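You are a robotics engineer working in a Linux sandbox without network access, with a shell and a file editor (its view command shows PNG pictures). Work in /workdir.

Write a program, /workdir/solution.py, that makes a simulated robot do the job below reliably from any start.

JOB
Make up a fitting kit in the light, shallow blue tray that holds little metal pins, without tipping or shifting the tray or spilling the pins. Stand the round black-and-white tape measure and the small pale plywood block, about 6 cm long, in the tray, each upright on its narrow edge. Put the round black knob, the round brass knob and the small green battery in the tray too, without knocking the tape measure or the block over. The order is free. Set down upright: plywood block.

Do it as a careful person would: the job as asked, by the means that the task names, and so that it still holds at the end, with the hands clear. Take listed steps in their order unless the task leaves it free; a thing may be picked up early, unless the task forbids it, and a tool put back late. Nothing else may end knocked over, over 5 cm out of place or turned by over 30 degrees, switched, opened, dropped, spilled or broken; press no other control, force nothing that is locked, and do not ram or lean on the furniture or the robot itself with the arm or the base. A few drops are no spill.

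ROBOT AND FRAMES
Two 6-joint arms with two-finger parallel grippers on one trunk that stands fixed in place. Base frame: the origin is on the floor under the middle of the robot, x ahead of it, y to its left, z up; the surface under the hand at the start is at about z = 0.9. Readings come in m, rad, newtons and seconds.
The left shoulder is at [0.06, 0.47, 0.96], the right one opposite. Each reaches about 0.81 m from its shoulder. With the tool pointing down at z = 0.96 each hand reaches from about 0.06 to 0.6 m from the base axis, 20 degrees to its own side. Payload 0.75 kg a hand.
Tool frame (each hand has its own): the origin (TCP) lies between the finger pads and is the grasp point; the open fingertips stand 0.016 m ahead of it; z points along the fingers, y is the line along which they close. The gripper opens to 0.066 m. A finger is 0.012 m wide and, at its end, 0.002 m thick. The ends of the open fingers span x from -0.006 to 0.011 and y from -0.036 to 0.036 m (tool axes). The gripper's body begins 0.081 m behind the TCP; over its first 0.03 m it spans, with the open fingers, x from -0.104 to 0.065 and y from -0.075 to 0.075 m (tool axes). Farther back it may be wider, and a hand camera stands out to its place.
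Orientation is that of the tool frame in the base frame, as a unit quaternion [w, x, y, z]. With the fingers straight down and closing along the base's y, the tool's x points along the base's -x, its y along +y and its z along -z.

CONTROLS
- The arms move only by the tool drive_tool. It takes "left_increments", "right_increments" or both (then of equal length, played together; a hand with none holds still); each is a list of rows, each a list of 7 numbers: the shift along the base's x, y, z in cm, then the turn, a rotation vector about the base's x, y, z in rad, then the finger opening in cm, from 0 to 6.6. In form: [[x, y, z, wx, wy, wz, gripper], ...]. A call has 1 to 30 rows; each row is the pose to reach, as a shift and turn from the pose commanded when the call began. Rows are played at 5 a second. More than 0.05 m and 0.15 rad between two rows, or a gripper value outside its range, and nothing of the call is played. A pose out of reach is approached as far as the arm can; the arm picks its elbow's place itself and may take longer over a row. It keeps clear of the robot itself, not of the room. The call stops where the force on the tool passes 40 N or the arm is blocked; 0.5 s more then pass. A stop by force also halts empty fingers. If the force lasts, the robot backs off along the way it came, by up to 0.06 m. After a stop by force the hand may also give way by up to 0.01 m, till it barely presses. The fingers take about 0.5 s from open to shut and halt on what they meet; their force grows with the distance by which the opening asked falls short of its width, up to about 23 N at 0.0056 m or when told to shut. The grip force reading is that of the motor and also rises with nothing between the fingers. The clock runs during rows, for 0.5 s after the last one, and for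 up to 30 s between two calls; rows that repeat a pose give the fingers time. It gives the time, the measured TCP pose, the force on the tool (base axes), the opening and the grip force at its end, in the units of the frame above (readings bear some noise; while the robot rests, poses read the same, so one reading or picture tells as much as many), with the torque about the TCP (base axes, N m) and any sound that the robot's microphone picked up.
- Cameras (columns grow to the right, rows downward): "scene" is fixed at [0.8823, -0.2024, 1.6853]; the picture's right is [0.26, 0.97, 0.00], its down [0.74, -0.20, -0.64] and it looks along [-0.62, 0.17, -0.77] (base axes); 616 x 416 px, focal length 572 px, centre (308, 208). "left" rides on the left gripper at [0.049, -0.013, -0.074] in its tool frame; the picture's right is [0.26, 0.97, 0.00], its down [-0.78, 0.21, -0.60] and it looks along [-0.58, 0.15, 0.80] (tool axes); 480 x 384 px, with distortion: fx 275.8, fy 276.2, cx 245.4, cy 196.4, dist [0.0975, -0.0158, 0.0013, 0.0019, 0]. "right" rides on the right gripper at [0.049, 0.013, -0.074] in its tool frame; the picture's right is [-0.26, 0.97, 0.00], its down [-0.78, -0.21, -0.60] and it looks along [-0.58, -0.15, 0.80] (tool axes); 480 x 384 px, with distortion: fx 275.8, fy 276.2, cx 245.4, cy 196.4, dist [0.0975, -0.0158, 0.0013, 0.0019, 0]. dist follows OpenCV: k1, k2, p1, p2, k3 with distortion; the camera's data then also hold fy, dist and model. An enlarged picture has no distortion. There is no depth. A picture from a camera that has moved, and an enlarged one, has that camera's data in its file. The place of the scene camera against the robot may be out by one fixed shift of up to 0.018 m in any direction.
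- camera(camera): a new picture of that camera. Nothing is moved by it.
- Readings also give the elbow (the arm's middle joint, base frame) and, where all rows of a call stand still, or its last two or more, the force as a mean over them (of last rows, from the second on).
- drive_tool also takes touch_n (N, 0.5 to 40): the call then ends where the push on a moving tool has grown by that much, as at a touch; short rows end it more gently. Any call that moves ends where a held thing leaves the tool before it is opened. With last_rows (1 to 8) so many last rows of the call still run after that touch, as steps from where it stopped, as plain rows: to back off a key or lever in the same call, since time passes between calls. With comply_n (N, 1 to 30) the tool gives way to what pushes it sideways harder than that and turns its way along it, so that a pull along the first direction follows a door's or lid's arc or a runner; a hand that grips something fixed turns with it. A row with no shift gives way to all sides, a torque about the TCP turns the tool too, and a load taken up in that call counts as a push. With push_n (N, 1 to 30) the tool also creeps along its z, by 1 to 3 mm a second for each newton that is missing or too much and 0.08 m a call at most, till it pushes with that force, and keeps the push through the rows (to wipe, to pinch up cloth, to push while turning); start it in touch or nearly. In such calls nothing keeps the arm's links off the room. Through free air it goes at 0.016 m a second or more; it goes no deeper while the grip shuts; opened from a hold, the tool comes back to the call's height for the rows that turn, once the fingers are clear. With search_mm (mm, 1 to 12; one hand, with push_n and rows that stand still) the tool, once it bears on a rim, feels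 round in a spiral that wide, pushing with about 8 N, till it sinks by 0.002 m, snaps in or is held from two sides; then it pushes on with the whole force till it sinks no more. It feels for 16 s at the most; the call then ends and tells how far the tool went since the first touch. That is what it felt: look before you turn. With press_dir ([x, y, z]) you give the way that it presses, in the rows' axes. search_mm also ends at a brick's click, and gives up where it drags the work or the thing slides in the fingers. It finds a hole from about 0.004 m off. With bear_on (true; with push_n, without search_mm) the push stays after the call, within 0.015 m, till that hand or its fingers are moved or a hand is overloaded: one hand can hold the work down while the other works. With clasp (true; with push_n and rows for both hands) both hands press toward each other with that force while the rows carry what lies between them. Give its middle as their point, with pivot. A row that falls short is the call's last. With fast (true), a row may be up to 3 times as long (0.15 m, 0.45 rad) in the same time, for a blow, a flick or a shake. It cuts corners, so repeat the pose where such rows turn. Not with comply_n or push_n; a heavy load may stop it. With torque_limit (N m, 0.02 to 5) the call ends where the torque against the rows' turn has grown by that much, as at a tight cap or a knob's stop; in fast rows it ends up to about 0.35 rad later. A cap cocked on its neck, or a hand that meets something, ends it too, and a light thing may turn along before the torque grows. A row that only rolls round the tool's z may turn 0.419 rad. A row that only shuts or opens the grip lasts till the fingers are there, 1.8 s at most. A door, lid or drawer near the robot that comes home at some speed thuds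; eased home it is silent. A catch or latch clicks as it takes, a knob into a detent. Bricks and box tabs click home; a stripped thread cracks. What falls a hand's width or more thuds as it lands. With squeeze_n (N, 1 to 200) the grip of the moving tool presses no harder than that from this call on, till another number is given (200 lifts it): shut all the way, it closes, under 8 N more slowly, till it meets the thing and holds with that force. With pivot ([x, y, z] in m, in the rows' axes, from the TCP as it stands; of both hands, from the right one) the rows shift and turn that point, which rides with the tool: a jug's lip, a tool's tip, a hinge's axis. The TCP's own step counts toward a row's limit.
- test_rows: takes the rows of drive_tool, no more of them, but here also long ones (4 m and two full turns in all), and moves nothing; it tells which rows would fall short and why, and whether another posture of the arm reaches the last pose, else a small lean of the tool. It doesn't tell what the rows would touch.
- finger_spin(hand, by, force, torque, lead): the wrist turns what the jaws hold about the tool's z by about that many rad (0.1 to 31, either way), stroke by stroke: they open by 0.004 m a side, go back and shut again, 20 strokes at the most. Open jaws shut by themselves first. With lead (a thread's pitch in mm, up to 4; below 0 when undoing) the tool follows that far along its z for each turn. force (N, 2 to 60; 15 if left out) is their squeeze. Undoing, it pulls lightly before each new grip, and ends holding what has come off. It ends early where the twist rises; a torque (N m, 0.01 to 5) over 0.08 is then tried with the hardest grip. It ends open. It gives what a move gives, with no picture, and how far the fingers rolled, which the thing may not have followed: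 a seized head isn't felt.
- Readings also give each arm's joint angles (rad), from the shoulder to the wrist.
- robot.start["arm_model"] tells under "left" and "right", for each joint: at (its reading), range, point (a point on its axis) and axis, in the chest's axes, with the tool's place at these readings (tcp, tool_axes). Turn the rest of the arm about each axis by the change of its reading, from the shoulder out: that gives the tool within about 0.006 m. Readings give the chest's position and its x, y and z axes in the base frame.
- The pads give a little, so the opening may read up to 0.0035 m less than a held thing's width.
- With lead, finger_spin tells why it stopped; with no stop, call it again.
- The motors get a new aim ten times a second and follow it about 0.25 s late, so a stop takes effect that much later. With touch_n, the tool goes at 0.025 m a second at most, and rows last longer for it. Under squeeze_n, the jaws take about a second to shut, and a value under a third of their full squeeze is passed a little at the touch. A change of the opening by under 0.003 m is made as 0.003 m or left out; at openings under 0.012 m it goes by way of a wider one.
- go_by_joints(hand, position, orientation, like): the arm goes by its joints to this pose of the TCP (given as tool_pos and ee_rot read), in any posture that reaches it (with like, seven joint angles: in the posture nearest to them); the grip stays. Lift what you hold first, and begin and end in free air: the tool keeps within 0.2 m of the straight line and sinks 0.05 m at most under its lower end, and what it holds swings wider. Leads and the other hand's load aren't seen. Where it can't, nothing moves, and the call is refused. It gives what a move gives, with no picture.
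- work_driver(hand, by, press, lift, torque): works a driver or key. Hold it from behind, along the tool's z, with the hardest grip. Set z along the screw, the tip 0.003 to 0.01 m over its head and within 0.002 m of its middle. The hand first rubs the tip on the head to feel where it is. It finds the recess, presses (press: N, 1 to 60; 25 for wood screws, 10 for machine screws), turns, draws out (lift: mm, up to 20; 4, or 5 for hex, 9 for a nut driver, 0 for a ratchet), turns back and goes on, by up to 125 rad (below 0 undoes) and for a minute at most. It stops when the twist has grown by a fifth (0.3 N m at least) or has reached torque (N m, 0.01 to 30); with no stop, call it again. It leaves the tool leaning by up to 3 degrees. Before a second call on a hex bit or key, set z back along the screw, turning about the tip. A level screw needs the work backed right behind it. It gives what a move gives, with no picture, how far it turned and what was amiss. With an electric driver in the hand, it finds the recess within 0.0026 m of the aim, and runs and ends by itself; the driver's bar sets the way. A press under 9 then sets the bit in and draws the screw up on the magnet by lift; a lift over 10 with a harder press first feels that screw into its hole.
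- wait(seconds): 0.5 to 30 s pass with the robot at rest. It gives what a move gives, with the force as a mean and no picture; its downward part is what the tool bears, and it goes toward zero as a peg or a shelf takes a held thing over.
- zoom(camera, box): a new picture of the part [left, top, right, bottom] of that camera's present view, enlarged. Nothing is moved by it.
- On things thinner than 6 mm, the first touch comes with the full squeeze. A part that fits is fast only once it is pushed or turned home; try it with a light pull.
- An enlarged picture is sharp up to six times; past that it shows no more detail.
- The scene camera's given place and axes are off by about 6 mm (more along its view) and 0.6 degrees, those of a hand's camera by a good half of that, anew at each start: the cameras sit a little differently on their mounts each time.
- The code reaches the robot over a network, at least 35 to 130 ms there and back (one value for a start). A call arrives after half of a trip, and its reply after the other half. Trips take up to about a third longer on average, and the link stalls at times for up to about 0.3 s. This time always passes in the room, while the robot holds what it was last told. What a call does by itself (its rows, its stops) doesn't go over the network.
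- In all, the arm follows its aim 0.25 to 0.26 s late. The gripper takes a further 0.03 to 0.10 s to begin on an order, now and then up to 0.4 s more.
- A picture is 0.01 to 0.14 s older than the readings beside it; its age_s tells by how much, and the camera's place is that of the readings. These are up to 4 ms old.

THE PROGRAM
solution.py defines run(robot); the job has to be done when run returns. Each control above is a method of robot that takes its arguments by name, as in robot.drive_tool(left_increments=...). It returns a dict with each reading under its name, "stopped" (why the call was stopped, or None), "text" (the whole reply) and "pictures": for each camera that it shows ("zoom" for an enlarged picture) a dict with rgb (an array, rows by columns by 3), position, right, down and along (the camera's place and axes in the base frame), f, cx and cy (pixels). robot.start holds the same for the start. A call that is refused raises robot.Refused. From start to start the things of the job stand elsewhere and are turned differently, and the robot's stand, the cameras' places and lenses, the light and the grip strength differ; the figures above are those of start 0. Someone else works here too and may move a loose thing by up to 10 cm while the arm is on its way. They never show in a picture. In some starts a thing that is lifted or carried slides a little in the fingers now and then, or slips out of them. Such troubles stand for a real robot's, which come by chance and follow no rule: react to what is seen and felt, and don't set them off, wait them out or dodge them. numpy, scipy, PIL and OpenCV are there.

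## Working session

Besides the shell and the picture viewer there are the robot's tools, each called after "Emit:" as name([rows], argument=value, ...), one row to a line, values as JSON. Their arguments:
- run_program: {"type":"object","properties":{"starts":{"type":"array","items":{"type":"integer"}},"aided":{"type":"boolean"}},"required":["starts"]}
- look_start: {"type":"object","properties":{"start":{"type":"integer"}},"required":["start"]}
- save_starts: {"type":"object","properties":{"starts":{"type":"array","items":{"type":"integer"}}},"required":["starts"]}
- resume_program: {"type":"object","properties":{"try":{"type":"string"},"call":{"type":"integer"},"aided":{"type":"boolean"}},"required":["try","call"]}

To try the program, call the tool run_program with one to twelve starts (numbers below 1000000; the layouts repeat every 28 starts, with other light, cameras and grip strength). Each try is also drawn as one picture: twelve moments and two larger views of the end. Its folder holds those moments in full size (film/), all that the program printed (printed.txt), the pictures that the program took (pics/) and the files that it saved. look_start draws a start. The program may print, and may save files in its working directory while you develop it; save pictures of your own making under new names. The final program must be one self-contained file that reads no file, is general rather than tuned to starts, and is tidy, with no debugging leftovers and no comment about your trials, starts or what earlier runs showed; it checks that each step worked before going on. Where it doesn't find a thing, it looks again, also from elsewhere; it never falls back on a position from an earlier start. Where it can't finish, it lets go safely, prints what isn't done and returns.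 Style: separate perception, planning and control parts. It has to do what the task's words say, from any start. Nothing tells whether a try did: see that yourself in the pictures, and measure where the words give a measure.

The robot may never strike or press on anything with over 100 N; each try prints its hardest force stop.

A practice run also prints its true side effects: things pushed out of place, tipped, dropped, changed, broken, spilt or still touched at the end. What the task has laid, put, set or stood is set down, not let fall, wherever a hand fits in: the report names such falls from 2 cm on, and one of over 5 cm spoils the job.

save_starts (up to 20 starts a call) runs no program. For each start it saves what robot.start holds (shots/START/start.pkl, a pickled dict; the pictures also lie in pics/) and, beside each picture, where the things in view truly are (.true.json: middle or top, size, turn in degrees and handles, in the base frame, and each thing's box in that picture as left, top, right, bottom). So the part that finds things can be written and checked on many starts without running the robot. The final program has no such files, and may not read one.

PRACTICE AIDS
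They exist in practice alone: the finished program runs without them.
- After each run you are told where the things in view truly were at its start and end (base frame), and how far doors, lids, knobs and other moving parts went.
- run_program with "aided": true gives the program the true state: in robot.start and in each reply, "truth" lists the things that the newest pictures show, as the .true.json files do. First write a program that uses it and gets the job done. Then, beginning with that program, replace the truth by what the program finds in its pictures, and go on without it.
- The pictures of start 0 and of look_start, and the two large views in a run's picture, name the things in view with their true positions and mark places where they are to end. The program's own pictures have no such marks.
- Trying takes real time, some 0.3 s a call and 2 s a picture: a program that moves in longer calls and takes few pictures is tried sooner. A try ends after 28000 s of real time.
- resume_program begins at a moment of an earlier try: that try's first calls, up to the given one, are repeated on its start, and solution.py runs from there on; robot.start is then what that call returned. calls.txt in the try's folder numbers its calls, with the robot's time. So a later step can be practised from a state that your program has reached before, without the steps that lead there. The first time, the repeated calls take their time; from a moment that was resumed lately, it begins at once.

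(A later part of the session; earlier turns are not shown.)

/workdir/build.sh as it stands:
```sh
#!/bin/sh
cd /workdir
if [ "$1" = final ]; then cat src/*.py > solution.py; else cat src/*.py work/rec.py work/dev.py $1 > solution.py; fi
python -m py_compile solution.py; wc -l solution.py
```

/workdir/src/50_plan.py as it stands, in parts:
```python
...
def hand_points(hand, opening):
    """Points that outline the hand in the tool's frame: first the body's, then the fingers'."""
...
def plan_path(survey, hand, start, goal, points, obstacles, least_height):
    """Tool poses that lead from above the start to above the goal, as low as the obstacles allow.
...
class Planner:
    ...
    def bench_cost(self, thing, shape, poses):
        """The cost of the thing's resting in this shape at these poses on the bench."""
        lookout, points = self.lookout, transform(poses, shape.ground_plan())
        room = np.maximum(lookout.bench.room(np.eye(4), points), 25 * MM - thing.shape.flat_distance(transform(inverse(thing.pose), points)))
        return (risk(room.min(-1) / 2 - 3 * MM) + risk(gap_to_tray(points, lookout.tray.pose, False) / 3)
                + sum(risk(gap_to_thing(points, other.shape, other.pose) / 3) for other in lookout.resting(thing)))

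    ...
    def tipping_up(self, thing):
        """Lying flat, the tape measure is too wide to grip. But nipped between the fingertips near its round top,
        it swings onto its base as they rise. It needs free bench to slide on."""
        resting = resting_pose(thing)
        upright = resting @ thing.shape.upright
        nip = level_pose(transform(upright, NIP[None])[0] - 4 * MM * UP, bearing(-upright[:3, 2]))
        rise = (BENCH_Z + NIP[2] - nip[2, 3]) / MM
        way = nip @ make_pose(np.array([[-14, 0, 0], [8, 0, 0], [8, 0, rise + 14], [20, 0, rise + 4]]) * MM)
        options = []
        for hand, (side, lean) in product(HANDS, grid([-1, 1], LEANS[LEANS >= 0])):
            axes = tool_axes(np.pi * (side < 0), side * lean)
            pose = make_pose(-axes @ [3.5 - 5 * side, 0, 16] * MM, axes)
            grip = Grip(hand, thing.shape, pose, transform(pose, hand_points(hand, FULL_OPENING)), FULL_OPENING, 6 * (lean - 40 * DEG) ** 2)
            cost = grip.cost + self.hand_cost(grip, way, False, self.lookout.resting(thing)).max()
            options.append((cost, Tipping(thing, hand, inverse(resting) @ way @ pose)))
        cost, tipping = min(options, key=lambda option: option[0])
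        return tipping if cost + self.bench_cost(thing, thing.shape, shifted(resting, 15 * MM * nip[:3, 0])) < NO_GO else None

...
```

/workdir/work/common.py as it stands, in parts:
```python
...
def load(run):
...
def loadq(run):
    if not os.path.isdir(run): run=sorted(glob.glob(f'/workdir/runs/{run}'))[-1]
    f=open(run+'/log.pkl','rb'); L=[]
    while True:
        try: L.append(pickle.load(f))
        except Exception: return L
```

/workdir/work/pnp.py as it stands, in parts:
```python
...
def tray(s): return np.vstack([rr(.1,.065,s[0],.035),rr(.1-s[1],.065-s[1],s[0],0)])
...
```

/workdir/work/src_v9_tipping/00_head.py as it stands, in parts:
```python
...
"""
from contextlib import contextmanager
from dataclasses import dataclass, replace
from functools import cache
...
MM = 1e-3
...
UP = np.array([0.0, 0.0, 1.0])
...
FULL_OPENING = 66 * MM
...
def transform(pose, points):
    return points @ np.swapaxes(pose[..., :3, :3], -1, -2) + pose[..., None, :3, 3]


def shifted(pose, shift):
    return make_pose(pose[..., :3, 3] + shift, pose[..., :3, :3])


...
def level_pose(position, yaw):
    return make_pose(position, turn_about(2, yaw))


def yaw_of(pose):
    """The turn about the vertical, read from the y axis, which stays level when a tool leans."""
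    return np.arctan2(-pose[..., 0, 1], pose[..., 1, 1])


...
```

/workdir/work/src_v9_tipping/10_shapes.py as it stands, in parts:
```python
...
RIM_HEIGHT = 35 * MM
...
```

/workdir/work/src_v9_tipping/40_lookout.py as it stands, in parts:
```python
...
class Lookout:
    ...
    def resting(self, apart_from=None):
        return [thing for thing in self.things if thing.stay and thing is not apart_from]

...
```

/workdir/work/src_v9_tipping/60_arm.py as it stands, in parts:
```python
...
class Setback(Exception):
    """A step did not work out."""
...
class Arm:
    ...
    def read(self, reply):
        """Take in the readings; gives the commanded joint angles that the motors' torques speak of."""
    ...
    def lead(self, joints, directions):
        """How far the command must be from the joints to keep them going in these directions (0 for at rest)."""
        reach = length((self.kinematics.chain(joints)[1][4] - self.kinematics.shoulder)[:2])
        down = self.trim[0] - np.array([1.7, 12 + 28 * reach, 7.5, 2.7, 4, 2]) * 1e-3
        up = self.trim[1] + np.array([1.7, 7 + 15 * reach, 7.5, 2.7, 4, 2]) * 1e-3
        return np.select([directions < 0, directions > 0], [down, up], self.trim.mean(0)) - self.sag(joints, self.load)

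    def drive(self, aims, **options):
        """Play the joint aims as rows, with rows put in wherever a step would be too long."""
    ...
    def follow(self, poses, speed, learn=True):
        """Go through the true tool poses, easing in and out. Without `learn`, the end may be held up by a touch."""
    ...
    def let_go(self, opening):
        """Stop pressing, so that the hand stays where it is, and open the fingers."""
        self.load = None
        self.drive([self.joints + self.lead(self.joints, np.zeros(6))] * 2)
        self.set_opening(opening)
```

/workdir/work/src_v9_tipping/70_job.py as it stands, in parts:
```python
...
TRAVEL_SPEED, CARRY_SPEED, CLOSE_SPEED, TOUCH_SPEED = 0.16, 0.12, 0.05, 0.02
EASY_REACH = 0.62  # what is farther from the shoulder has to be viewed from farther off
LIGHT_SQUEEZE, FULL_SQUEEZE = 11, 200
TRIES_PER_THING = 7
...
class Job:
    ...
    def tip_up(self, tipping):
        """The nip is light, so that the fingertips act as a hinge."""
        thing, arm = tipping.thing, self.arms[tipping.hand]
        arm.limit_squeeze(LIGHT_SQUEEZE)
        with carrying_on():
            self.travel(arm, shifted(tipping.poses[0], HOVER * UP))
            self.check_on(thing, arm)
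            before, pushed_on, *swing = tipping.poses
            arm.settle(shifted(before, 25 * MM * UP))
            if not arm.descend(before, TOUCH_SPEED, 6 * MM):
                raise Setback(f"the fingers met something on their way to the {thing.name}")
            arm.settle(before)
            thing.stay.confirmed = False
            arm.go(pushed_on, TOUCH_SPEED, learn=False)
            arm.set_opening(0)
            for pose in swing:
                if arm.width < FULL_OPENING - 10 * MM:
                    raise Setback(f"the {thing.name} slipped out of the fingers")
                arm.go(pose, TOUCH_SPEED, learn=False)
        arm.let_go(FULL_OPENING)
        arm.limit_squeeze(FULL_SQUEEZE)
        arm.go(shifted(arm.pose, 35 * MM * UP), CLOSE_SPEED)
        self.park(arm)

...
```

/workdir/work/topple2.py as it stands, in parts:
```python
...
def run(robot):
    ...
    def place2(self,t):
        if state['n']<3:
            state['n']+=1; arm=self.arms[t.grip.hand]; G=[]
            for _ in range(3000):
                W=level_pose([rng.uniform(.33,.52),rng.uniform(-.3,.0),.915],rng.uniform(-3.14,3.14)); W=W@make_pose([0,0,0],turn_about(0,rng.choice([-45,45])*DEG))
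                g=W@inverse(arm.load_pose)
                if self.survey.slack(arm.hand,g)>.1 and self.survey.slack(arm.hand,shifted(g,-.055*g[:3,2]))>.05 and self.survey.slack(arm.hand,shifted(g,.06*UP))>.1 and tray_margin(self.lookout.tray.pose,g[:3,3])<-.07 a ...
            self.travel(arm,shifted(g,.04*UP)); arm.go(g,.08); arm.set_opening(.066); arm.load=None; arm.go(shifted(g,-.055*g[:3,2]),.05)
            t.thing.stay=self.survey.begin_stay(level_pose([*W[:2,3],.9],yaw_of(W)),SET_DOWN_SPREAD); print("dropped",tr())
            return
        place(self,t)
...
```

Emit:
run_program(starts=[328,320,332,334], aided=true)

```text
start 328: the program ran to its end; ended at 548 s after 381 calls; force stops 0; side effects: none; picture: runs/034_start328/film.png
truly, at the start (base frame, m): tape measure middle [0.515, -0.068, 0.933], turned -166.0 degrees; hardware tray top [0.411, 0.109, 0.903], turned 15.0 degrees; plywood sample middle [0.413, 0.288, 0.925], turned -118.0 degrees; fresh battery middle [0.517, 0.404, 0.908], turned -128.0 degrees; hardware tray middle [0.411, 0.109, 0.917], turned 17.0 degrees; black knob middle [0.338, -0.106, 0.916], turned 164.0 degrees; cabinet knob middle [0.499, -0.279, 0.916], turned 76.0 degrees; shelf pin middle [0.335, 0.102, 0.906], turned 13.0 degrees; shelf pin middle [0.369, 0.111, 0.906], turned 12.0 degrees; shelf pin middle [0.35, 0.048, 0.906], turned -7.0 degrees; shelf pin middle [0.343, 0.075, 0.906], turned 15.0 degrees; shelf pin middle [0.376, 0.084, 0.906], turned -10.0 degrees; shelf pin middle [0.384, 0.057, 0.906], turned 11.0 degrees; shelf pin middle [0.443, 0.102, 0.906], turned 41.0 degrees; shelf pin middle [0.476, 0.111, 0.906], turned 17.0 degrees; shelf pin middle [0.483, 0.084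, 0.906], turned 43.0 degrees
truly, at the end (base frame, m): tape measure middle [0.444, 0.14, 0.937], turned -166.0 degrees; plywood sample middle [0.413, 0.288, 0.925], turned -118.0 degrees; fresh battery middle [0.517, 0.404, 0.908], turned -128.0 degrees; hardware tray middle [0.411, 0.109, 0.917], turned 17.0 degrees; black knob middle [0.338, -0.106, 0.916], turned 164.0 degrees; cabinet knob middle [0.499, -0.279, 0.916], turned 76.0 degrees; face frame rail middle [0.51, -0.625, 0.909], turned -90.0 degrees; face frame rail middle [0.51, -0.7, 0.909], turned -90.0 degrees
truly, parts that move: wood screw slides from 0 (shut) to 14 (open) mm: 0 at the start, 0 to 0 on the way, 0 at the end
dropped ([0.432, -0.119, 0.916], 90)
Setback: the right arm was stopped (stopped in row 15 (right hand): the held thing left the tool; the commanded pose is now the measured one).
tip right lean 40 ([0.432, -0.119, 0.916], 90) -> ([0.423, -0.105, 0.933], 1)
dropped ([0.492, -0.106, 0.916], 90)
Setback: the tape measure slipped out of the fingers.
tip right lean 40 ([0.492, -0.106, 0.916], 90) -> ([0.479, -0.083, 0.933], 1)
dropped ([0.399, -0.239, 0.916], 90)
Setback: the right arm was stopped (stopped in row 15 (right hand): the held thing left the tool; the commanded pose is now the measured one).
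tip right lean 35 ([0.399, -0.239, 0.916], 90) -> ([0.398, -0.216, 0.933], 1)
Not done: plywood block, battery, brass knob, black knob.
real 1368 cpu 88

start 320: the program ran to its end; ended at 475 s after 340 calls; force stops 0; side effects: none; picture: runs/034_start320/film.png
truly, at the start (base frame, m): tape measure middle [0.48, -0.188, 0.933], turned -100.0 degrees; hardware tray top [0.365, 0.028, 0.903], turned -171.0 degrees; plywood sample middle [0.472, 0.208, 0.925], turned 15.0 degrees; fresh battery middle [0.381, 0.369, 0.908], turned 180.0 degrees; hardware tray middle [0.365, 0.028, 0.917], turned -169.0 degrees; black knob middle [0.502, -0.092, 0.916], turned -46.0 degrees; cabinet knob middle [0.454, -0.283, 0.916], turned 50.0 degrees; shelf pin middle [0.296, 0.061, 0.906], turned -143.0 degrees; shelf pin middle [0.33, 0.066, 0.906], turned -153.0 degrees; shelf pin middle [0.3, 0.033, 0.906], turned -170.0 degrees; shelf pin middle [0.334, 0.039, 0.906], turned -146.0 degrees; shelf pin middle [0.364, 0.071, 0.906], turned -156.0 degrees; shelf pin middle [0.368, 0.044, 0.906], turned -146.0 degrees; shelf pin middle [0.398, 0.076, 0.906], turned -176.0 degrees; shelf pin middle [0.403, 0.049, 0.906], turned 163.0 degrees; shelf pin middle [0.407, 0.021, 0.906], turned -175.0 degrees
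truly, at the end (base frame, m): tape measure middle [0.331, 0.002, 0.937], turned -173.0 degrees; hardware tray top [0.365, 0.028, 0.903], turned -171.0 degrees; plywood sample middle [0.472, 0.208, 0.925], turned 15.0 degrees; fresh battery middle [0.381, 0.369, 0.908], turned 180.0 degrees; hardware tray middle [0.365, 0.028, 0.917], turned -169.0 degrees; black knob middle [0.502, -0.092, 0.916], turned -46.0 degrees; cabinet knob middle [0.454, -0.283, 0.916], turned 50.0 degrees; face frame rail middle [0.46, -0.675, 0.909], turned -90.0 degrees; small drawer front middle [0.4, 0.74, 0.909], turned 180.0 degrees; face frame rail middle [0.46, -0.75, 0.909], turned -90.0 degrees; wood screw middle [0.597, -0.46, 0.927], slid to 0.0 (shut 0.0, open 0.014); oak block middle [0.62, 0.74, 0.932], turned -180.0 degrees; wood screw middle [0.595, -0.34, 0.927], slid to 0.0 (shut 0.0, open 0.014); drawer side middle [0.595, -0.34, 0.913], turned 91.0 degrees
truly, parts that move: wood screw slides from 0 (shut) to 14 (open) mm: 0 at the start, 0 to 0 on the way, 0 at the end
dropped ([0.424, -0.153, 0.916], 90)
Setback: the right arm was stopped (stopped in row 15 (right hand): the held thing left the tool; the commanded pose is now the measured one).
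tip right lean 40 ([0.424, -0.153, 0.916], 90) -> ([0.424, -0.15, 0.916], 90)
Setback: the right arm was stopped (stopped in row 14 (right hand): the held thing left the tool; the commanded pose is now the measured one).
tip right lean 40 ([0.424, -0.15, 0.916], 90) -> ([0.401, -0.132, 0.933], 1)
Setback: the right arm has no clear way.
dropped ([0.336, -0.144, 0.916], 90)
Setback: the tape measure slipped out of the fingers.
tip right lean 30 ([0.336, -0.144, 0.916], 90) -> ([0.427, -0.145, 0.916], 90)
tip right lean 30 ([0.427, -0.145, 0.916], 90) -> ([0.438, -0.135, 0.933], 1)
Not done: plywood block, battery, brass knob, black knob.
real 1194 cpu 68

start 332: the program ran to its end; ended at 826 s after 214 calls; force stops 0; side effects: tape measure tipped; picture: runs/034_start332/film.png
truly, at the start (base frame, m): tape measure middle [0.471, -0.199, 0.933], turned 20.0 degrees; hardware tray top [0.355, 0.05, 0.903], turned -153.0 degrees; plywood sample middle [0.401, 0.212, 0.925], turned -31.0 degrees; fresh battery middle [0.482, 0.383, 0.908], turned 26.0 degrees; hardware tray middle [0.355, 0.05, 0.917], turned -151.0 degrees; black knob middle [0.483, -0.122, 0.916], turned -49.0 degrees; cabinet knob middle [0.476, -0.331, 0.916], turned 126.0 degrees; shelf pin middle [0.279, 0.06, 0.906], turned -125.0 degrees; shelf pin middle [0.31, 0.075, 0.906], turned -135.0 degrees; shelf pin middle [0.292, 0.035, 0.906], turned -151.0 degrees; shelf pin middle [0.341, 0.091, 0.906], turned -137.0 degrees; shelf pin middle [0.323, 0.05, 0.906], turned -127.0 degrees; shelf pin middle [0.353, 0.066, 0.906], turned -127.0 degrees; shelf pin middle [0.371, 0.107, 0.906], turned -157.0 degrees; shelf pin middle [0.384, 0.082, 0.906], turned -179.0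 degrees; shelf pin middle [0.402, 0.122, 0.906], turned -175.0 degrees
truly, at the end (base frame, m): tape measure middle [0.516, -0.318, 0.927], turned 86.0 degrees; hardware tray top [0.355, 0.05, 0.903], turned -153.0 degrees; plywood sample middle [0.401, 0.212, 0.925], turned -31.0 degrees; fresh battery middle [0.482, 0.383, 0.908], turned 26.0 degrees; hardware tray middle [0.355, 0.05, 0.917], turned -151.0 degrees; black knob middle [0.483, -0.122, 0.916], turned -49.0 degrees; cabinet knob middle [0.464, -0.334, 0.917], turned 112.0 degrees; small drawer front middle [0.4, 0.74, 0.909], turned 180.0 degrees; face frame rail middle [0.46, -0.675, 0.909], turned -90.0 degrees; face frame rail middle [0.46, -0.75, 0.909], turned -90.0 degrees; wood screw middle [0.597, -0.46, 0.927], slid to 0.0 (shut 0.0, open 0.014); oak block middle [0.62, 0.74, 0.932], turned -180.0 degrees; wood screw middle [0.595, -0.34, 0.927], slid to 0.0 (shut 0.0, open 0.014); drawer side middle [0.595, -0.34, 0.913], turned 91.0 degrees
truly, parts that move: wood screw slides from 0 (shut) to 14 (open) mm: 0 at the start, 0 to 0 on the way, 0 at the end; impact driver trigger slides from 0 (shut) to 6 (open) mm: -0 at the start, -0 to -0 on the way, -0 at the end; digital caliper jaw slides from 0 (shut) to 130 (open) mm: 28 at the start, 28 to 28 on the way, 28 at the end; vice jaw slides from 0 (shut) to 50 (open) mm: 0 at the start, 0 to 0 on the way, 0 at the end; pocket hole jig clamp turns from 0 (shut) to 80 (open) degrees: 80 at the start, 80 to 80 on the way, 80 at the end
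dropped ([0.516, -0.318, 0.927], 72)
no move ([0.516, -0.318, 0.927], 72)
Not done: tape measure, plywood block, battery, brass knob, black knob.
real 2037 cpu 472

start 334: the program ran to its end; ended at 221 s after 173 calls; force stops 0; side effects: none; picture: runs/034_start334/film.png
truly, at the start (base frame, m): tape measure middle [0.391, -0.219, 0.933], turned 49.0 degrees; hardware tray top [0.467, -0.016, 0.903], turned -147.0 degrees; plywood sample middle [0.482, 0.282, 0.925], turned 179.0 degrees; fresh battery middle [0.381, 0.152, 0.908], turned 152.0 degrees; hardware tray middle [0.467, -0.016, 0.917], turned -145.0 degrees; black knob middle [0.344, -0.313, 0.916], turned -126.0 degrees; cabinet knob middle [0.488, -0.371, 0.916], turned -12.0 degrees; shelf pin middle [0.391, -0.014, 0.906], turned -119.0 degrees; shelf pin middle [0.42, 0.005, 0.906], turned -129.0 degrees; shelf pin middle [0.406, -0.038, 0.906], turned -145.0 degrees; shelf pin middle [0.448, 0.023, 0.906], turned -131.0 degrees; shelf pin middle [0.435, -0.019, 0.906], turned -121.0 degrees; shelf pin middle [0.477, 0.042, 0.906], turned -152.0 degrees; shelf pin middle [0.464, 0.0, 0.906], turned -121.0 degrees; shelf pin middle [0.493, 0.019, 0.906], turned -173.0 degrees; shelf pin middle [0.506, 0.061, 0.906], turned -169.0 degrees
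truly, at the end (base frame, m): tape measure middle [0.447, -0.057, 0.937], turned 32.0 degrees; hardware tray top [0.467, -0.016, 0.903], turned -147.0 degrees; plywood sample middle [0.482, 0.282, 0.925], turned 179.0 degrees; fresh battery middle [0.381, 0.152, 0.908], turned 152.0 degrees; hardware tray middle [0.467, -0.016, 0.917], turned -145.0 degrees; black knob middle [0.344, -0.313, 0.916], turned -126.0 degrees; cabinet knob middle [0.488, -0.371, 0.916], turned -12.0 degrees; face frame rail middle [0.46, -0.725, 0.909], turned -90.0 degrees; face frame rail middle [0.46, -0.8, 0.909], turned -90.0 degrees; wood screw middle [0.597, -0.51, 0.927], slid to 0.0 (shut 0.0, open 0.014); wood screw middle [0.595, -0.39, 0.927], slid to 0.0 (shut 0.0, open 0.014); drawer side middle [0.595, -0.39, 0.913], turned 91.0 degrees
truly, parts that move: wood screw slides from 0 (shut) to 14 (open) mm: 0 at the start, 0 to 0 on the way, 0 at the end
Setback: the right arm has no clear way.
Setback: the right arm has no clear way.
Setback: the right arm has no clear way.
Not done: plywood block, battery, brass knob, black knob.
real 606 cpu 33
```

```bash
cd /workdir/work && python r10.py 5 034_start328 034_start320 2>&1 | cut -c1-900; python r10.py 4 032_start328 032_start320 2>&1 | cut -c1-900
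```

```text
 034_start328 100 stance 2 est [ 433.9 -119.2  898. ] -146 tilt 1 true [0.432, -0.119, 0.916] -145.0
(-2 61 h99 w65.5) scene True right True (1 62 h35 w65.5) (1 63 h10 w65.5) (-1 42 h12 w65.9) shut w65.5 f10 
 034_start328 171 stance 2 est [ 494.6 -105.8  898.6] -157 tilt 1 true [0.492, -0.106, 0.916] -156.0
(-2 60 h101 w65.5) scene True right True (-2 63 h36 w65.5) (-1 63 h35 w65.5) (-1 63 h12 w65.5) (-1 42 h11 w65.9) shut w65.5 f10 (-2 44 h59 w0.0) 
 034_start328 243 stance 2 est [ 400.4 -241.2  895.7] -177 tilt 1 true [0.399, -0.239, 0.916] -177.0
(-2 63 h97 w65.5) scene True right True (-1 62 h36 w65.5) (-2 62 h11 w65.5) (-3 39 h12 w65.9) shut w65.5 f10 
 034_start320 108 stance 2 est [ 426.2 -156.4  899.3] -139 tilt 1 true [0.424, -0.153, 0.916] -139.0
(0 63 h98 w65.6) scene None right True (-2 61 h33 w65.6) (-2 61 h7 w65.6) (-1 40 h9 w66.0) shut w65.3 f10 
 034_start320 134 stance 2 est [ 427.3 -153.5  899.2] -135 tilt 1 true [0.424, -0.15, 0.916] -134.0
(1 66 h98 w65.8) scene None right True (-1 63 h35 w65.8) (-2 62 h11 w65.8) (-1 41 h11 w66.0) shut w65.6 f9 
 034_start320 212 stance 1 est [ 338.  -144.4  897.7] -45 tilt 3 true [0.336, -0.144, 0.916] -46.0
(3 58 h99 w65.6) scene True right True (1 59 h37 w65.6) (2 59 h11 w65.6) (1 37 h13 w65.6) shut w0.0 f0 
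 034_start320 242 stance 1 est [ 429.5 -147.4  898.5] -43 tilt 3 true [0.427, -0.145, 0.916] -44.0
(4 59 h99 w66.0) scene True right True (2 60 h37 w66.0) (2 58 h39 w66.0) (3 60 h37 w66.0) (3 60 h13 w66.0) (3 38 h14 w66.0) shut w65.6 f10 (2 38 h57 w62.9) (2 23 h55 w60.9) 

 032_start328 105 stance 2 est [ 436.1 -121.2  896.1] -145 tilt 1 true [0.434, -0.119, 0.916] -145.0
(-1 64 h99 w65.5) scene True right True (-0 66 h35 w65.5) (-2 63 h38 w65.5) (0 64 h34 w65.5) (-1 64 h11 w65.5) (-1 41 h9 w65.5) shut w0.0 f22 
 032_start328 134 stance 2 est [430.6 -59.5 898.6] -148 tilt 1 true [0.427, -0.059, 0.916] -147.0
(-2 63 h98 w65.9) scene True right True (-1 65 h35 w65.9) (-0 65 h34 w65.9) (-0 64 h37 w65.9) (-2 64 h10 w65.9) (-0 42 h10 w65.9) shut w65.5 f10 (-1 42 h39 w65.4) (-1 30 h41 w64.8) 
 032_start328 165 stance 2 est [422.7 -49.1 898.7] -150 tilt 1 true [0.419, -0.049, 0.916] -149.0
(-3 60 h102 w65.9) scene True right True (-1 62 h35 w65.9) (-0 64 h35 w65.9) (-0 64 h10 w65.9) (-2 41 h13 w65.9) shut w65.5 f10 (-0 42 h37 w65.4) (-1 27 h40 w65.4) 
 032_start328 197 stance 2 est [414.2 -35.  899.1] -151 tilt 1 true [0.411, -0.036, 0.916] -150.0
(-4 60 h98 w65.9) scene True right True (-0 61 h36 w65.9) (-1 63 h34 w65.9) (-1 63 h9 w65.9) (-3 41 h12 w65.9) shut w65.5 f9 (-1 41 h37 w65.4) (-1 28 h41 w65.4) 
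 032_start320 108 stance 2 est [ 428.3 -159.2  899.2] -139 tilt 1 true [0.426, -0.156, 0.916] -139.0
(-1 64 h98 w65.6) scene None right True (-1 60 h33 w65.6) (-2 60 h9 w65.6) (-2 40 h8 w66.0) shut w65.6 f10 (-2 39 h39 w64.9) 
 032_start320 142 stance 2 est [ 410.6 -134.3  899.5] -136 tilt 1 true [0.407, -0.132, 0.916] -135.0
(-0 65 h99 w66.0) scene None right True (-2 61 h35 w66.0) (-1 62 h10 w66.0) (-3 61 h10 w66.0) (-3 41 h10 w66.0) shut w65.6 f10 (-2 41 h40 w64.9) (-3 27 h42 w64.7) 
 032_start320 222 stance 1 est [ 340.9 -144.1  898.4] -45 tilt 4 true [0.338, -0.143, 0.916] -46.0
(4 59 h98 w65.6) scene True right True (3 60 h39 w65.6) (2 58 h14 w65.6) (3 37 h11 w65.8) shut w65.3 f10 (3 37 h43 w64.7) (3 23 h45 w64.7) 
```

```bash
cd /workdir && python - <<'E'
p='src/50_plan.py'; s=open(p).read()
s=s.replace("[8, 0, rise + 14], [20, 0, rise + 4]]","[8, 0, rise + 8], [20, 0, rise + 8]]")
open(p,'w').write(s)
p='src/70_job.py'; s=open(p).read()
s=s.replace("LIGHT_SQUEEZE, FULL_SQUEEZE = 11, 200","LIGHT_SQUEEZE, FULL_SQUEEZE = 7.5, 200")
old=s[s.index("            for pose in swing:"):s.index("        arm.let_go(FULL_OPENING)")]
s=s.replace(old,'''            if arm.width < FULL_OPENING - 10 * MM:
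                raise Setback(f"the fingers missed the {thing.name}")
            arm.follow(swing, TOUCH_SPEED, learn=False)
''')
open(p,'w').write(s)
p='work/topple2.py'; s=open(p).read()
s=s.replace("rng.uniform(.33,.52),rng.uniform(-.3,.0)","rng.uniform(.33,.52),rng.uniform(-.4,.0)").replace(">.09 for o",">.085 for o").replace("range(3000)","range(30000)")
s=s.replace("[:,2].min()>.915: break","[:,2].min()>.915 and self.planner.bench_cost(replace(t.thing,stay=self.lookout.tray.stay),t.thing.stances[1],level_pose([*W[:2,3],.9],yaw_of(W)))<50 and plan_path(self.survey,arm.hand,arm.pose,shifted(g,.04*UP),np.vstack([hand_points(arm.hand,arm.width),transform(arm.load_pose,arm.load.shape.corners)]),self.lookout.resting(),RIM_HEIGHT) is not None: break")
open(p,'w').write(s)
E
./build.sh work/topple2.py
```

```text
2121 solution.py
```

Emit:
run_program(starts=[328,320,333,337], aided=true)

```text
start 328: the program ran to its end; ended at 252 s after 160 calls; force stops 0; side effects: none; picture: runs/035_start328/film.png
truly, at the start (base frame, m): tape measure middle [0.515, -0.068, 0.933], turned -166.0 degrees; hardware tray top [0.411, 0.109, 0.903], turned 15.0 degrees; plywood sample middle [0.413, 0.288, 0.925], turned -118.0 degrees; fresh battery middle [0.517, 0.404, 0.908], turned -128.0 degrees; hardware tray middle [0.411, 0.109, 0.917], turned 17.0 degrees; black knob middle [0.338, -0.106, 0.916], turned 164.0 degrees; cabinet knob middle [0.499, -0.279, 0.916], turned 76.0 degrees; shelf pin middle [0.335, 0.102, 0.906], turned 13.0 degrees; shelf pin middle [0.369, 0.111, 0.906], turned 12.0 degrees; shelf pin middle [0.35, 0.048, 0.906], turned -7.0 degrees; shelf pin middle [0.343, 0.075, 0.906], turned 15.0 degrees; shelf pin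 middle [0.376, 0.084, 0.906], turned -10.0 degrees; shelf pin middle [0.384, 0.057, 0.906], turned 11.0 degrees; shelf pin middle [0.443, 0.102, 0.906], turned 41.0 degrees; shelf pin middle [0.476, 0.111, 0.906], turned 17.0 degrees; shelf pin middle [0.483, 0.084, 0.906], turned 43.0 degrees
truly, at the end (base frame, m): tape measure middle [0.444, 0.139, 0.937], turned -140.0 degrees; hardware tray top [0.411, 0.109, 0.903], turned 15.0 degrees; plywood sample middle [0.413, 0.288, 0.925], turned -118.0 degrees; fresh battery middle [0.517, 0.404, 0.908], turned -128.0 degrees; hardware tray middle [0.411, 0.109, 0.917], turned 17.0 degrees; black knob middle [0.338, -0.106, 0.916], turned 164.0 degrees; cabinet knob middle [0.499, -0.279, 0.916], turned 76.0 degrees; face frame rail middle [0.51, -0.625, 0.909], turned -90.0 degrees; face frame rail middle [0.51, -0.7, 0.909], turned -90.0 degrees; wood screw middle [0.647, -0.41, 0.927], slid to 0.0 (shut 0.0, open 0.014)
truly, parts that move: wood screw slides from 0 (shut) to 14 (open) mm: 0 at the start, 0 to 0 on the way, 0 at the end
Setback: the right arm has no clear way.
Setback: the right arm has no clear way.
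Setback: the right arm has no clear way.
Not done: plywood block, battery, brass knob, black knob.
real 665 cpu 51

start 320: the program ran to its end; ended at 171 s after 120 calls; force stops 0; side effects: none; picture: runs/035_start320/film.png
truly, at the start (base frame, m): tape measure middle [0.48, -0.188, 0.933], turned -100.0 degrees; hardware tray top [0.365, 0.028, 0.903], turned -171.0 degrees; plywood sample middle [0.472, 0.208, 0.925], turned 15.0 degrees; fresh battery middle [0.381, 0.369, 0.908], turned 180.0 degrees; hardware tray middle [0.365, 0.028, 0.917], turned -169.0 degrees; black knob middle [0.502, -0.092, 0.916], turned -46.0 degrees; cabinet knob middle [0.454, -0.283, 0.916], turned 50.0 degrees; shelf pin middle [0.296, 0.061, 0.906], turned -143.0 degrees; shelf pin middle [0.33, 0.066, 0.906], turned -153.0 degrees; shelf pin middle [0.3, 0.033, 0.906], turned -170.0 degrees; shelf pin middle [0.334, 0.039, 0.906], turned -146.0 degrees; shelf pin middle [0.364, 0.071, 0.906], turned -156.0 degrees; shelf pin middle [0.368, 0.044, 0.906], turned -146.0 degrees; shelf pin middle [0.398, 0.076, 0.906], turned -176.0 degrees; shelf pin middle [0.403, 0.049, 0.906], turned 163.0 degrees; shelf pin middle [0.407, 0.021, 0.906], turned -175.0 degrees
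truly, at the end (base frame, m): tape measure middle [0.402, -0.174, 0.933], turned -135.0 degrees; hardware tray top [0.365, 0.028, 0.903], turned -171.0 degrees; plywood sample middle [0.472, 0.208, 0.925], turned 15.0 degrees; fresh battery middle [0.381, 0.369, 0.908], turned 180.0 degrees; hardware tray middle [0.365, 0.028, 0.917], turned -169.0 degrees; black knob middle [0.502, -0.092, 0.916], turned -46.0 degrees; cabinet knob middle [0.454, -0.283, 0.916], turned 50.0 degrees; wood screw middle [0.593, -0.22, 0.927], slid to 0.0 (shut 0.0, open 0.014); wood screw middle [0.595, -0.34, 0.927], slid to 0.0 (shut 0.0, open 0.014); drawer side middle [0.595, -0.34, 0.913], turned 91.0 degrees; shelf pin middle [0.407, 0.021, 0.906], turned -175.0 degrees; shelf pin middle [0.441, 0.026, 0.906], turned -173.0 degrees; shelf pin middle [0.368, 0.044, 0.906], turned -146.0 degrees; shelf pin middle [0.403, 0.049, 0.906], turned 163.0 degrees; shelf pin middle [0.437, 0.054, 0.906], turned -172.0 degrees; shelf pin middle [0.334, 0.039, 0.906], turned -146.0 degrees
truly, parts that move: wood screw slides from 0 (shut) to 14 (open) mm: 0 at the start, 0 to 0 on the way, 0 at the end
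dropped ([0.423, -0.196, 0.916], 90)
Setback: the right arm was stopped (stopped in row 14 (right hand): the held thing left the tool; the commanded pose is now the measured one).
Setback: the right arm was stopped (stopped in row 2 (right hand): the held thing left the tool; the commanded pose is now the measured one).
Not done: tape measure, plywood block, battery, brass knob, black knob.
real 440 cpu 28

start 333: the program ran to its end; ended at 148 s after 89 calls; force stops 0; side effects: tape measure tipped; picture: runs/035_start333/film.png
truly, at the start (base frame, m): tape measure middle [0.468, -0.077, 0.933], turned 83.0 degrees; hardware tray top [0.497, 0.052, 0.903], turned 6.0 degrees; plywood sample middle [0.39, 0.189, 0.925], turned 132.0 degrees; fresh battery middle [0.328, 0.344, 0.908], turned -144.0 degrees; hardware tray middle [0.497, 0.052, 0.917], turned 8.0 degrees; black knob middle [0.313, -0.057, 0.916], turned 106.0 degrees; cabinet knob middle [0.35, -0.19, 0.916], turned 53.0 degrees; shelf pin middle [0.427, 0.002, 0.906], turned -17.0 degrees; shelf pin middle [0.421, 0.057, 0.906], turned 4.0 degrees; shelf pin middle [0.424, 0.03, 0.906], turned 5.0 degrees; shelf pin middle [0.456, 0.061, 0.906], turned 3.0 degrees; shelf pin middle [0.461, 0.005, 0.906], turned 1.0 degrees; shelf pin middle [0.458, 0.033, 0.906], turned -20.0 degrees; shelf pin middle [0.496, 0.009, 0.906], turned 22.0 degrees; shelf pin middle [0.493, 0.036, 0.906], turned 32.0 degrees; shelf pin middle [0.53, 0.012, 0.906], turned 24.0 degrees
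truly, at the end (base frame, m): tape measure middle [0.471, -0.21, 0.916], turned 113.0 degrees; hardware tray top [0.497, 0.052, 0.903], turned 6.0 degrees; plywood sample middle [0.39, 0.189, 0.925], turned 132.0 degrees; fresh battery middle [0.328, 0.344, 0.908], turned -144.0 degrees; hardware tray middle [0.497, 0.052, 0.917], turned 8.0 degrees; black knob middle [0.313, -0.057, 0.916], turned 106.0 degrees; cabinet knob middle [0.35, -0.19, 0.916], turned 53.0 degrees; wood screw middle [0.597, -0.289, 0.927], slid to 0.0 (shut 0.0, open 0.014); drawer side middle [0.597, -0.289, 0.913], turned 90.0 degrees; wood screw middle [0.596, -0.169, 0.927], slid to 0.0 (shut 0.0, open 0.014); marked drawer front middle [0.735, -0.28, 0.909], turned 88.0 degrees; shelf pin middle [0.496, 0.009, 0.906], turned 22.0 degrees; shelf pin middle [0.461, 0.005, 0.906], turned 1.0 degrees; shelf pin middle [0.53, 0.012, 0.906], turned 24.0 degrees; shelf pin middle [0.427, 0.002, 0.906], turned -17.0 degrees; shelf pin middle [0.564, 0.016, 0.906], turned 34.0 degrees
truly, parts that move: wood screw slides from 0 (shut) to 14 (open) mm: 0 at the start, 0 to 0 on the way, 0 at the end
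Setback: the right arm has no clear way.
dropped ([0.471, -0.21, 0.916], 90)
Setback: the right arm has no clear way.
Not done: tape measure, plywood block, battery, brass knob, black knob.
real 399 cpu 34

start 337: the program ran to its end; ended at 418 s after 263 calls; force stops 0; side effects: none; picture: runs/035_start337/film.png
truly, at the start (base frame, m): tape measure middle [0.456, -0.129, 0.933], turned 138.0 degrees; hardware tray top [0.435, 0.091, 0.903], turned 37.0 degrees; plywood sample middle [0.479, 0.25, 0.925], turned 94.0 degrees; fresh battery middle [0.408, 0.314, 0.908], turned 81.0 degrees; hardware tray middle [0.435, 0.091, 0.917], turned 39.0 degrees; black knob middle [0.433, -0.227, 0.916], turned 36.0 degrees; cabinet knob middle [0.54, -0.331, 0.916], turned 120.0 degrees; shelf pin middle [0.367, 0.057, 0.906], turned 35.0 degrees; shelf pin middle [0.395, 0.077, 0.906], turned 34.0 degrees; shelf pin middle [0.384, 0.034, 0.906], turned 36.0 degrees; shelf pin middle [0.412, 0.055, 0.906], turned 11.0 degrees; shelf pin middle [0.401, 0.012, 0.906], turned 15.0 degrees; shelf pin middle [0.439, 0.076, 0.906], turned 63.0 degrees; shelf pin middle [0.429, 0.033, 0.906], turned 32.0 degrees; shelf pin middle [0.456, 0.053, 0.906], turned 53.0 degrees; shelf pin middle [0.467, 0.096, 0.906], turned 63.0 degrees
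truly, at the end (base frame, m): tape measure middle [0.437, 0.121, 0.937], turned -140.0 degrees; hardware tray top [0.435, 0.091, 0.903], turned 37.0 degrees; plywood sample middle [0.479, 0.25, 0.925], turned 94.0 degrees; fresh battery middle [0.408, 0.314, 0.908], turned 81.0 degrees; hardware tray middle [0.435, 0.091, 0.917], turned 39.0 degrees; black knob middle [0.433, -0.227, 0.916], turned 36.0 degrees; cabinet knob middle [0.54, -0.331, 0.916], turned 120.0 degrees; face frame rail middle [0.51, -0.675, 0.909], turned -90.0 degrees; face frame rail middle [0.51, -0.75, 0.909], turned -90.0 degrees; wood screw middle [0.647, -0.46, 0.927], slid to 0.0 (shut 0.0, open 0.014); oak block middle [0.67, 0.74, 0.932], turned -180.0 degrees
truly, parts that move: wood screw slides from 0 (shut) to 14 (open) mm: 0 at the start, 0 to 0 on the way, 0 at the end
Setback: the right arm has no clear way.
dropped ([0.425, -0.144, 0.916], 90)
Setback: the right arm was stopped (stopped in row 19 (right hand): the held thing left the tool; the commanded pose is now the measured one).
tip right lean 35 ([0.425, -0.144, 0.916], 90) -> ([0.45, -0.139, 0.916], 90)
Setback: the fingers missed the tape measure.
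tip right lean 40 ([0.45, -0.139, 0.916], 90) -> ([0.494, -0.201, 0.916], 90)
Setback: the right arm was stopped (stopped in row 15 (right hand): the held thing left the tool; the commanded pose is now the measured one).
tip right lean 25 ([0.494, -0.201, 0.916], 90) -> ([0.524, -0.208, 0.933], 1)
Setback: the right arm has no clear way.
Not done: plywood block, battery, brass knob, black knob.
real 1032 cpu 91
```

```bash
cd /workdir && cp work/final_v8.py solution.py && cp -r src work/src_v10_tipping && cp work/src_v8/*.py src/ && cat runs/033_start330/printed.txt; grep -n -i -E "stop|force" runs/033_start33[017]/calls.txt | head; cat work/rec.py work/dev.py | head -120
```

```text
The kit is complete.

# ---- dev recorder ----
import pickle as _pk, time as _tm
class _Rec:
    def __init__(s, r):
        s._r=r; s.start=r.start; s.Refused=r.Refused; s._f=open('log.pkl','wb'); s._n=0
        s._put('start',{},r.start)
    def _put(s,n,k,o):
        o=dict(o)
        if 'pictures' in o:
            import cv2
            P={}
            for c,p in dict(o['pictures']).items():
                p=dict(p); p['png']=cv2.imencode('.png',p.pop('rgb'))[1]; P[c]=p
            o['pictures']=P
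        _pk.dump((n,k,o),s._f); s._f.flush(); s._n+=1
    def note(s,tag,**k): s._put('note',dict(tag=tag,**k),{})
    def __getattr__(s,n):
        f=getattr(s._r,n)
        def g(**k):
            t=_tm.time(); o=f(**k); s._put(n,dict(k,_real=_tm.time()-t),o); return o
        return g

# ---- dev hooks ----
_run=run
def run(robot):
    r=_Rec(robot); t0=_tm.time(); c0=_tm.process_time()
    def wrap(cls,name,before=None,after=None):
        f=getattr(cls,name); f=getattr(f,'_orig',f)
        def g(self,*a,**k):
            if before: before(self,*a,**k)
            o=f(self,*a,**k)
            if after: after(o,self,*a,**k)
            return o
        g._orig=f; setattr(cls,name,g)
    est=lambda lk:{t.name:(t.stances.index(t.shape),t.pose.copy(),t.stay.confirmed) for t in [lk.tray]+lk.things if t.stay}
    wrap(Lookout,'track_all',after=lambda o,s,h=None:r.note('track',hand=h,est=est(s),errors=s.survey.errors.copy(),mounts=dict(s.survey.mounts),moved=[t.name for t in o]))
    wrap(Lookout,'confirm',after=lambda o,s,t,v,**k:r.note('confirm',name=t.name,cam=v and v.source[0],ok=o))
    wrap(Lookout,'search',after=lambda o,s,t,*a,**k:r.note('search',name=t.name,ok=o,est=est(s).get(t.name)))
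    wrap(Lookout,'track_load',before=lambda s,a:r.note('load0',load=a.load_pose),after=lambda o,s,a:r.note('load',name=a.load.name,tool=a.pose,load=a.load_pose,width=a.width))
    wrap(Job,'carry_out',before=lambda s,t:r.note('transfer',name=t.thing.name,hand=t.grip.hand,grip=t.grip.pose,source=t.source,target=t.target,into=t.into_tray,pins=np.uint8(s.lookout.pins.distances/MM),layout=[(k.thing.name,k.pose,k.cost) for k in s.planner.layout]))
    wrap(Job,'release',before=lambda s,a:r.note('release',name=a.load.name,tool=a.pose,load=a.load_pose,width=a.width))
    wrap(Arm,'follow',after=lambda o,s,poses,speed,learn=True:r.note('move',hand=s.hand,err=twist_between(poses[-1],s.pose),speed=speed,learn=learn,trim=s.trim.copy(),pose=s.pose))
    wrap(Arm,'set_opening',after=lambda o,s,w:r.note('open',hand=s.hand,to=w,width=s.width))
    try: _run(r)
    except Exception:
        import traceback; print(traceback.format_exc()[-1500:])
    r.camera(camera='scene'); print('real',round(_tm.time()-t0),'cpu',round(_tm.process_time()-c0))
```

```bash
cd /workdir && python - <<'E'
p='src/60_arm.py'; s=open(p).read()
old='''        self.load = None
        self.drive([self.joints + self.lead(self.joints, np.zeros(6))] * 2)
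'''
new='''        self.load = None
        with suppress(Halted):
            self.drive([self.joints + self.lead(self.joints, np.zeros(6))] * 2)
'''
assert old in s
open(p,'w').write(s.replace(old,new))
p='src/00_head.py'; s=open(p).read()
assert 'from contextlib import contextmanager\n' in s
open(p,'w').write(s.replace('from contextlib import contextmanager\n','from contextlib import contextmanager, suppress\n'))
E
sed -n 1,40p src/00_head.py; ./build.sh
```

```text
"""Make up a fitting kit: five small things go into the blue pin tray.

Perception  fits the known outlines of the tray and of the things to the pictures, and solves for
            their places together with the errors of the cameras and of the arms' readings.
Planning    shares out the bare part of the tray's floor, and looks for grasps and paths that are
            within reach and clear of everything else.
Control     drives the soft joints through their friction, picks, carries and sets down, and
            checks every step.
"""
from contextlib import contextmanager, suppress
from dataclasses import dataclass, replace
from functools import cache

import cv2
import numpy as np
from scipy import ndimage
from scipy.linalg import block_diag
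from scipy.spatial import ConvexHull
from scipy.spatial.transform import Rotation

MM = 1e-3
DEG = np.pi / 180
UP = np.array([0.0, 0.0, 1.0])
HANDS = ("left", "right")
BENCH_Z = 0.9
FULL_OPENING = 66 * MM


# ======================================================================================
# Geometry. A pose is a 4 x 4 matrix; a twist is a shift followed by a rotation vector.
# ======================================================================================

def rotation(vector):
    return cv2.Rodrigues(np.asarray(vector, float))[0]


def rotation_vector(matrix):
    skew = 0.5 * np.array([matrix[2, 1] - matrix[1, 2], matrix[0, 2] - matrix[2, 0], matrix[1, 0] - matrix[0, 1]])
    sine, cosine = np.sqrt(skew @ skew), 0.5 * (np.trace(matrix) - 1)
    if cosine < -0.9:
2026 solution.py
```

Emit:
run_program(starts=[330,331,337], aided=true)

```text
start 330: the program ran to its end; ended at 616 s after 410 calls; force stops 0; side effects: none; picture: runs/036_start330/film.png
truly, at the start (base frame, m): tape measure middle [0.482, -0.316, 0.933], turned -54.0 degrees; hardware tray top [0.544, -0.032, 0.903], turned 170.0 degrees; plywood sample middle [0.497, 0.112, 0.925], turned 124.0 degrees; fresh battery middle [0.402, 0.271, 0.908], turned 124.0 degrees; hardware tray middle [0.544, -0.032, 0.917], turned 172.0 degrees; black knob middle [0.461, -0.196, 0.916], turned -166.0 degrees; cabinet knob middle [0.365, -0.355, 0.916], turned 42.0 degrees; shelf pin middle [0.489, 0.021, 0.906], turned -162.0 degrees; shelf pin middle [0.484, -0.006, 0.906], turned 172.0 degrees; shelf pin middle [0.523, 0.015, 0.906], turned -171.0 degrees; shelf pin middle [0.518, -0.012, 0.906], turned -164.0 degrees; shelf pin middle [0.557, 0.01, 0.906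], turned -174.0 degrees; shelf pin middle [0.552, -0.018, 0.906], turned -164.0 degrees; shelf pin middle [0.591, 0.004, 0.906], turned 166.0 degrees; shelf pin middle [0.586, -0.024, 0.906], turned 145.0 degrees; shelf pin middle [0.582, -0.051, 0.906], turned 167.0 degrees
truly, at the end (base frame, m): tape measure middle [0.491, -0.049, 0.937], turned -8.0 degrees; hardware tray top [0.545, -0.031, 0.903], turned 170.0 degrees; plywood sample middle [0.554, -0.054, 0.929], turned -25.0 degrees; fresh battery middle [0.492, -0.008, 0.917], turned -14.0 degrees; hardware tray middle [0.545, -0.031, 0.917], turned 172.0 degrees; black knob middle [0.541, -0.001, 0.92], turned -121.0 degrees; cabinet knob middle [0.596, -0.076, 0.917], turned 129.0 degrees; small drawer front middle [0.45, 0.69, 0.909], turned -180.0 degrees; face frame rail middle [0.51, -0.725, 0.909], turned -90.0 degrees; face frame rail middle [0.51, -0.8, 0.909], turned -90.0 degrees; wood screw middle [0.647, -0.51, 0.927], slid to 0.0 (shut 0.0, open 0.014)
truly, parts that move: wood screw slides from 0 (shut) to 14 (open) mm: 0 at the start, 0 to 0 on the way, 0 at the end
The kit is complete.
real 1073 cpu 100

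start 331: the program ran to its end; ended at 562 s after 394 calls; force stops 2, the hardest at 40 N; side effects: none; picture: runs/036_start331/film.png
truly, at the start (base frame, m): tape measure middle [0.401, -0.15, 0.933], turned 98.0 degrees; hardware tray top [0.52, 0.084, 0.903], turned 166.0 degrees; plywood sample middle [0.5, 0.23, 0.925], turned -64.0 degrees; fresh battery middle [0.384, 0.258, 0.908], turned -10.0 degrees; hardware tray middle [0.52, 0.084, 0.917], turned 168.0 degrees; black knob middle [0.377, -0.042, 0.916], turned -151.0 degrees; cabinet knob middle [0.536, -0.115, 0.916], turned 64.0 degrees; shelf pin middle [0.469, 0.141, 0.906], turned -166.0 degrees; shelf pin middle [0.462, 0.114, 0.906], turned 167.0 degrees; shelf pin middle [0.503, 0.133, 0.906], turned -176.0 degrees; shelf pin middle [0.496, 0.106, 0.906], turned -169.0 degrees; shelf pin middle [0.536, 0.124, 0.906], turned -178.0 degrees; shelf pin middle [0.529, 0.097, 0.906], turned -168.0 degrees; shelf pin middle [0.57, 0.116, 0.906], turned 161.0 degrees; shelf pin middle [0.563, 0.089, 0.906], turned 140.0 degrees; shelf pin middle [0.556, 0.062, 0.906], turned 163.0 degrees
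truly, at the end (base frame, m): tape measure middle [0.474, 0.068, 0.937], turned 158.0 degrees; plywood sample middle [0.546, 0.043, 0.929], turned -116.0 degrees; fresh battery middle [0.53, 0.092, 0.917], turned -36.0 degrees; hardware tray middle [0.521, 0.084, 0.917], turned 168.0 degrees; black knob middle [0.579, 0.097, 0.92], turned -115.0 degrees; cabinet knob middle [0.478, 0.125, 0.92], turned -21.0 degrees; small drawer front middle [0.45, 0.74, 0.909], turned 180.0 degrees; face frame rail middle [0.51, -0.675, 0.909], turned -90.0 degrees; face frame rail middle [0.51, -0.75, 0.909], turned -90.0 degrees; wood screw middle [0.647, -0.46, 0.927], slid to 0.0 (shut 0.0, open 0.014); oak block middle [0.67, 0.74, 0.932], turned -180.0 degrees
truly, parts that move: wood screw slides from 0 (shut) to 14 (open) mm: 0 at the start, 0 to 0 on the way, 0 at the end
The kit is complete.
real 996 cpu 90

start 337: the program ran to its end; ended at 576 s after 389 calls; force stops 1, the hardest at 40 N; side effects: none; picture: runs/036_start337/film.png
truly, at the start (base frame, m): tape measure middle [0.456, -0.129, 0.933], turned 138.0 degrees; hardware tray top [0.435, 0.091, 0.903], turned 37.0 degrees; plywood sample middle [0.479, 0.25, 0.925], turned 94.0 degrees; fresh battery middle [0.408, 0.314, 0.908], turned 81.0 degrees; hardware tray middle [0.435, 0.091, 0.917], turned 39.0 degrees; black knob middle [0.433, -0.227, 0.916], turned 36.0 degrees; cabinet knob middle [0.54, -0.331, 0.916], turned 120.0 degrees; shelf pin middle [0.367, 0.057, 0.906], turned 35.0 degrees; shelf pin middle [0.395, 0.077, 0.906], turned 34.0 degrees; shelf pin middle [0.384, 0.034, 0.906], turned 36.0 degrees; shelf pin middle [0.412, 0.055, 0.906], turned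 11.0 degrees; shelf pin middle [0.401, 0.012, 0.906], turned 15.0 degrees; shelf pin middle [0.439, 0.076, 0.906], turned 63.0 degrees; shelf pin middle [0.429, 0.033, 0.906], turned 32.0 degrees; shelf pin middle [0.456, 0.053, 0.906], turned 53.0 degrees; shelf pin middle [0.467, 0.096, 0.906], turned 63.0 degrees
truly, at the end (base frame, m): tape measure middle [0.459, 0.139, 0.937], turned -134.0 degrees; hardware tray top [0.436, 0.091, 0.903], turned 37.0 degrees; plywood sample middle [0.373, 0.085, 0.929], turned -52.0 degrees; fresh battery middle [0.405, 0.035, 0.917], turned 83.0 degrees; hardware tray middle [0.436, 0.091, 0.917], turned 39.0 degrees; black knob middle [0.495, 0.096, 0.92], turned 111.0 degrees; cabinet knob middle [0.424, 0.085, 0.92], turned -178.0 degrees; small drawer front middle [0.45, 0.74, 0.909], turned -180.0 degrees; face frame rail middle [0.51, -0.675, 0.909], turned -90.0 degrees; face frame rail middle [0.51, -0.75, 0.909], turned -90.0 degrees; wood screw middle [0.647, -0.46, 0.927], slid to 0.0 (shut 0.0, open 0.014)
truly, parts that move: wood screw slides from 0 (shut) to 14 (open) mm: 0 at the start, 0 to 0 on the way, 0 at the end
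The kit is complete.
real 1004 cpu 87
```

```bash
cd /workdir/work && cat > r11.py <<'E'
from replay import *
for run in sys.argv[1:]:
    L=loadq('../runs/'+run); n=-1; tr=None
    for name,k,o in L:
        n+=name!='note'
        if name=='note' and k['tag']=='transfer': tr=k['name']
        if name=='drive_tool' and o['stopped']:
            h=[q for q in k if 'incre' in q][0].split('_')[0]
            print(run,n,tr,h,o['time_s'],'pos',o[h+'_tool_pos'],'F',o[h+'_wrist_force'],'q',o[h+'_joint angles'],'w',o[h+'_width'],o['stopped'][:110])
E
python r11.py 036_start331 036_start337; cd ..; ./build.sh final; (cd work; python unused.py); diff solution.py work/final_v8.py
```

```text
036_start331 358 tape measure left 514.9 pos [0.4055, -0.1378, 1.0042] F [-9.6, 13.2, -3.8] q [0.949, 0.836, 0.0, 0.677, 0.49, 0.89, -0.621] w 0.0314 stopped in row 8 (left hand): the force on the tool passed its limit at 40 N (the readings are from after the 
036_start331 359 tape measure left 517.1 pos [0.4065, -0.1334, 1.01] F [-12.0, 14.3, -5.2] q [0.948, 0.803, 0.0, 0.723, 0.483, 0.866, -0.604] w 0.0314 stopped in row 8 (left hand): the force on the tool passed its limit at 40 N (the readings are from after the 
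036_start337 357 tape measure left 539.1 pos [0.4583, -0.1179, 1.0193] F [-0.3, -0.4, 2.1] q [1.091, 0.827, 0.0, 0.709, -0.62, 0.789, 0.668] w 0.0317 stopped in row 12 (left hand): the force on the tool passed its limit at 40 N (the readings are from after the
1978 solution.py
never loaded run
142
10c10
< from contextlib import contextmanager, suppress
---
> from contextlib import contextmanager
1772,1773c1772
<         with suppress(Halted):
<             self.drive([self.joints + self.lead(self.joints, np.zeros(6))] * 2)
---
>         self.drive([self.joints + self.lead(self.joints, np.zeros(6))] * 2)
```

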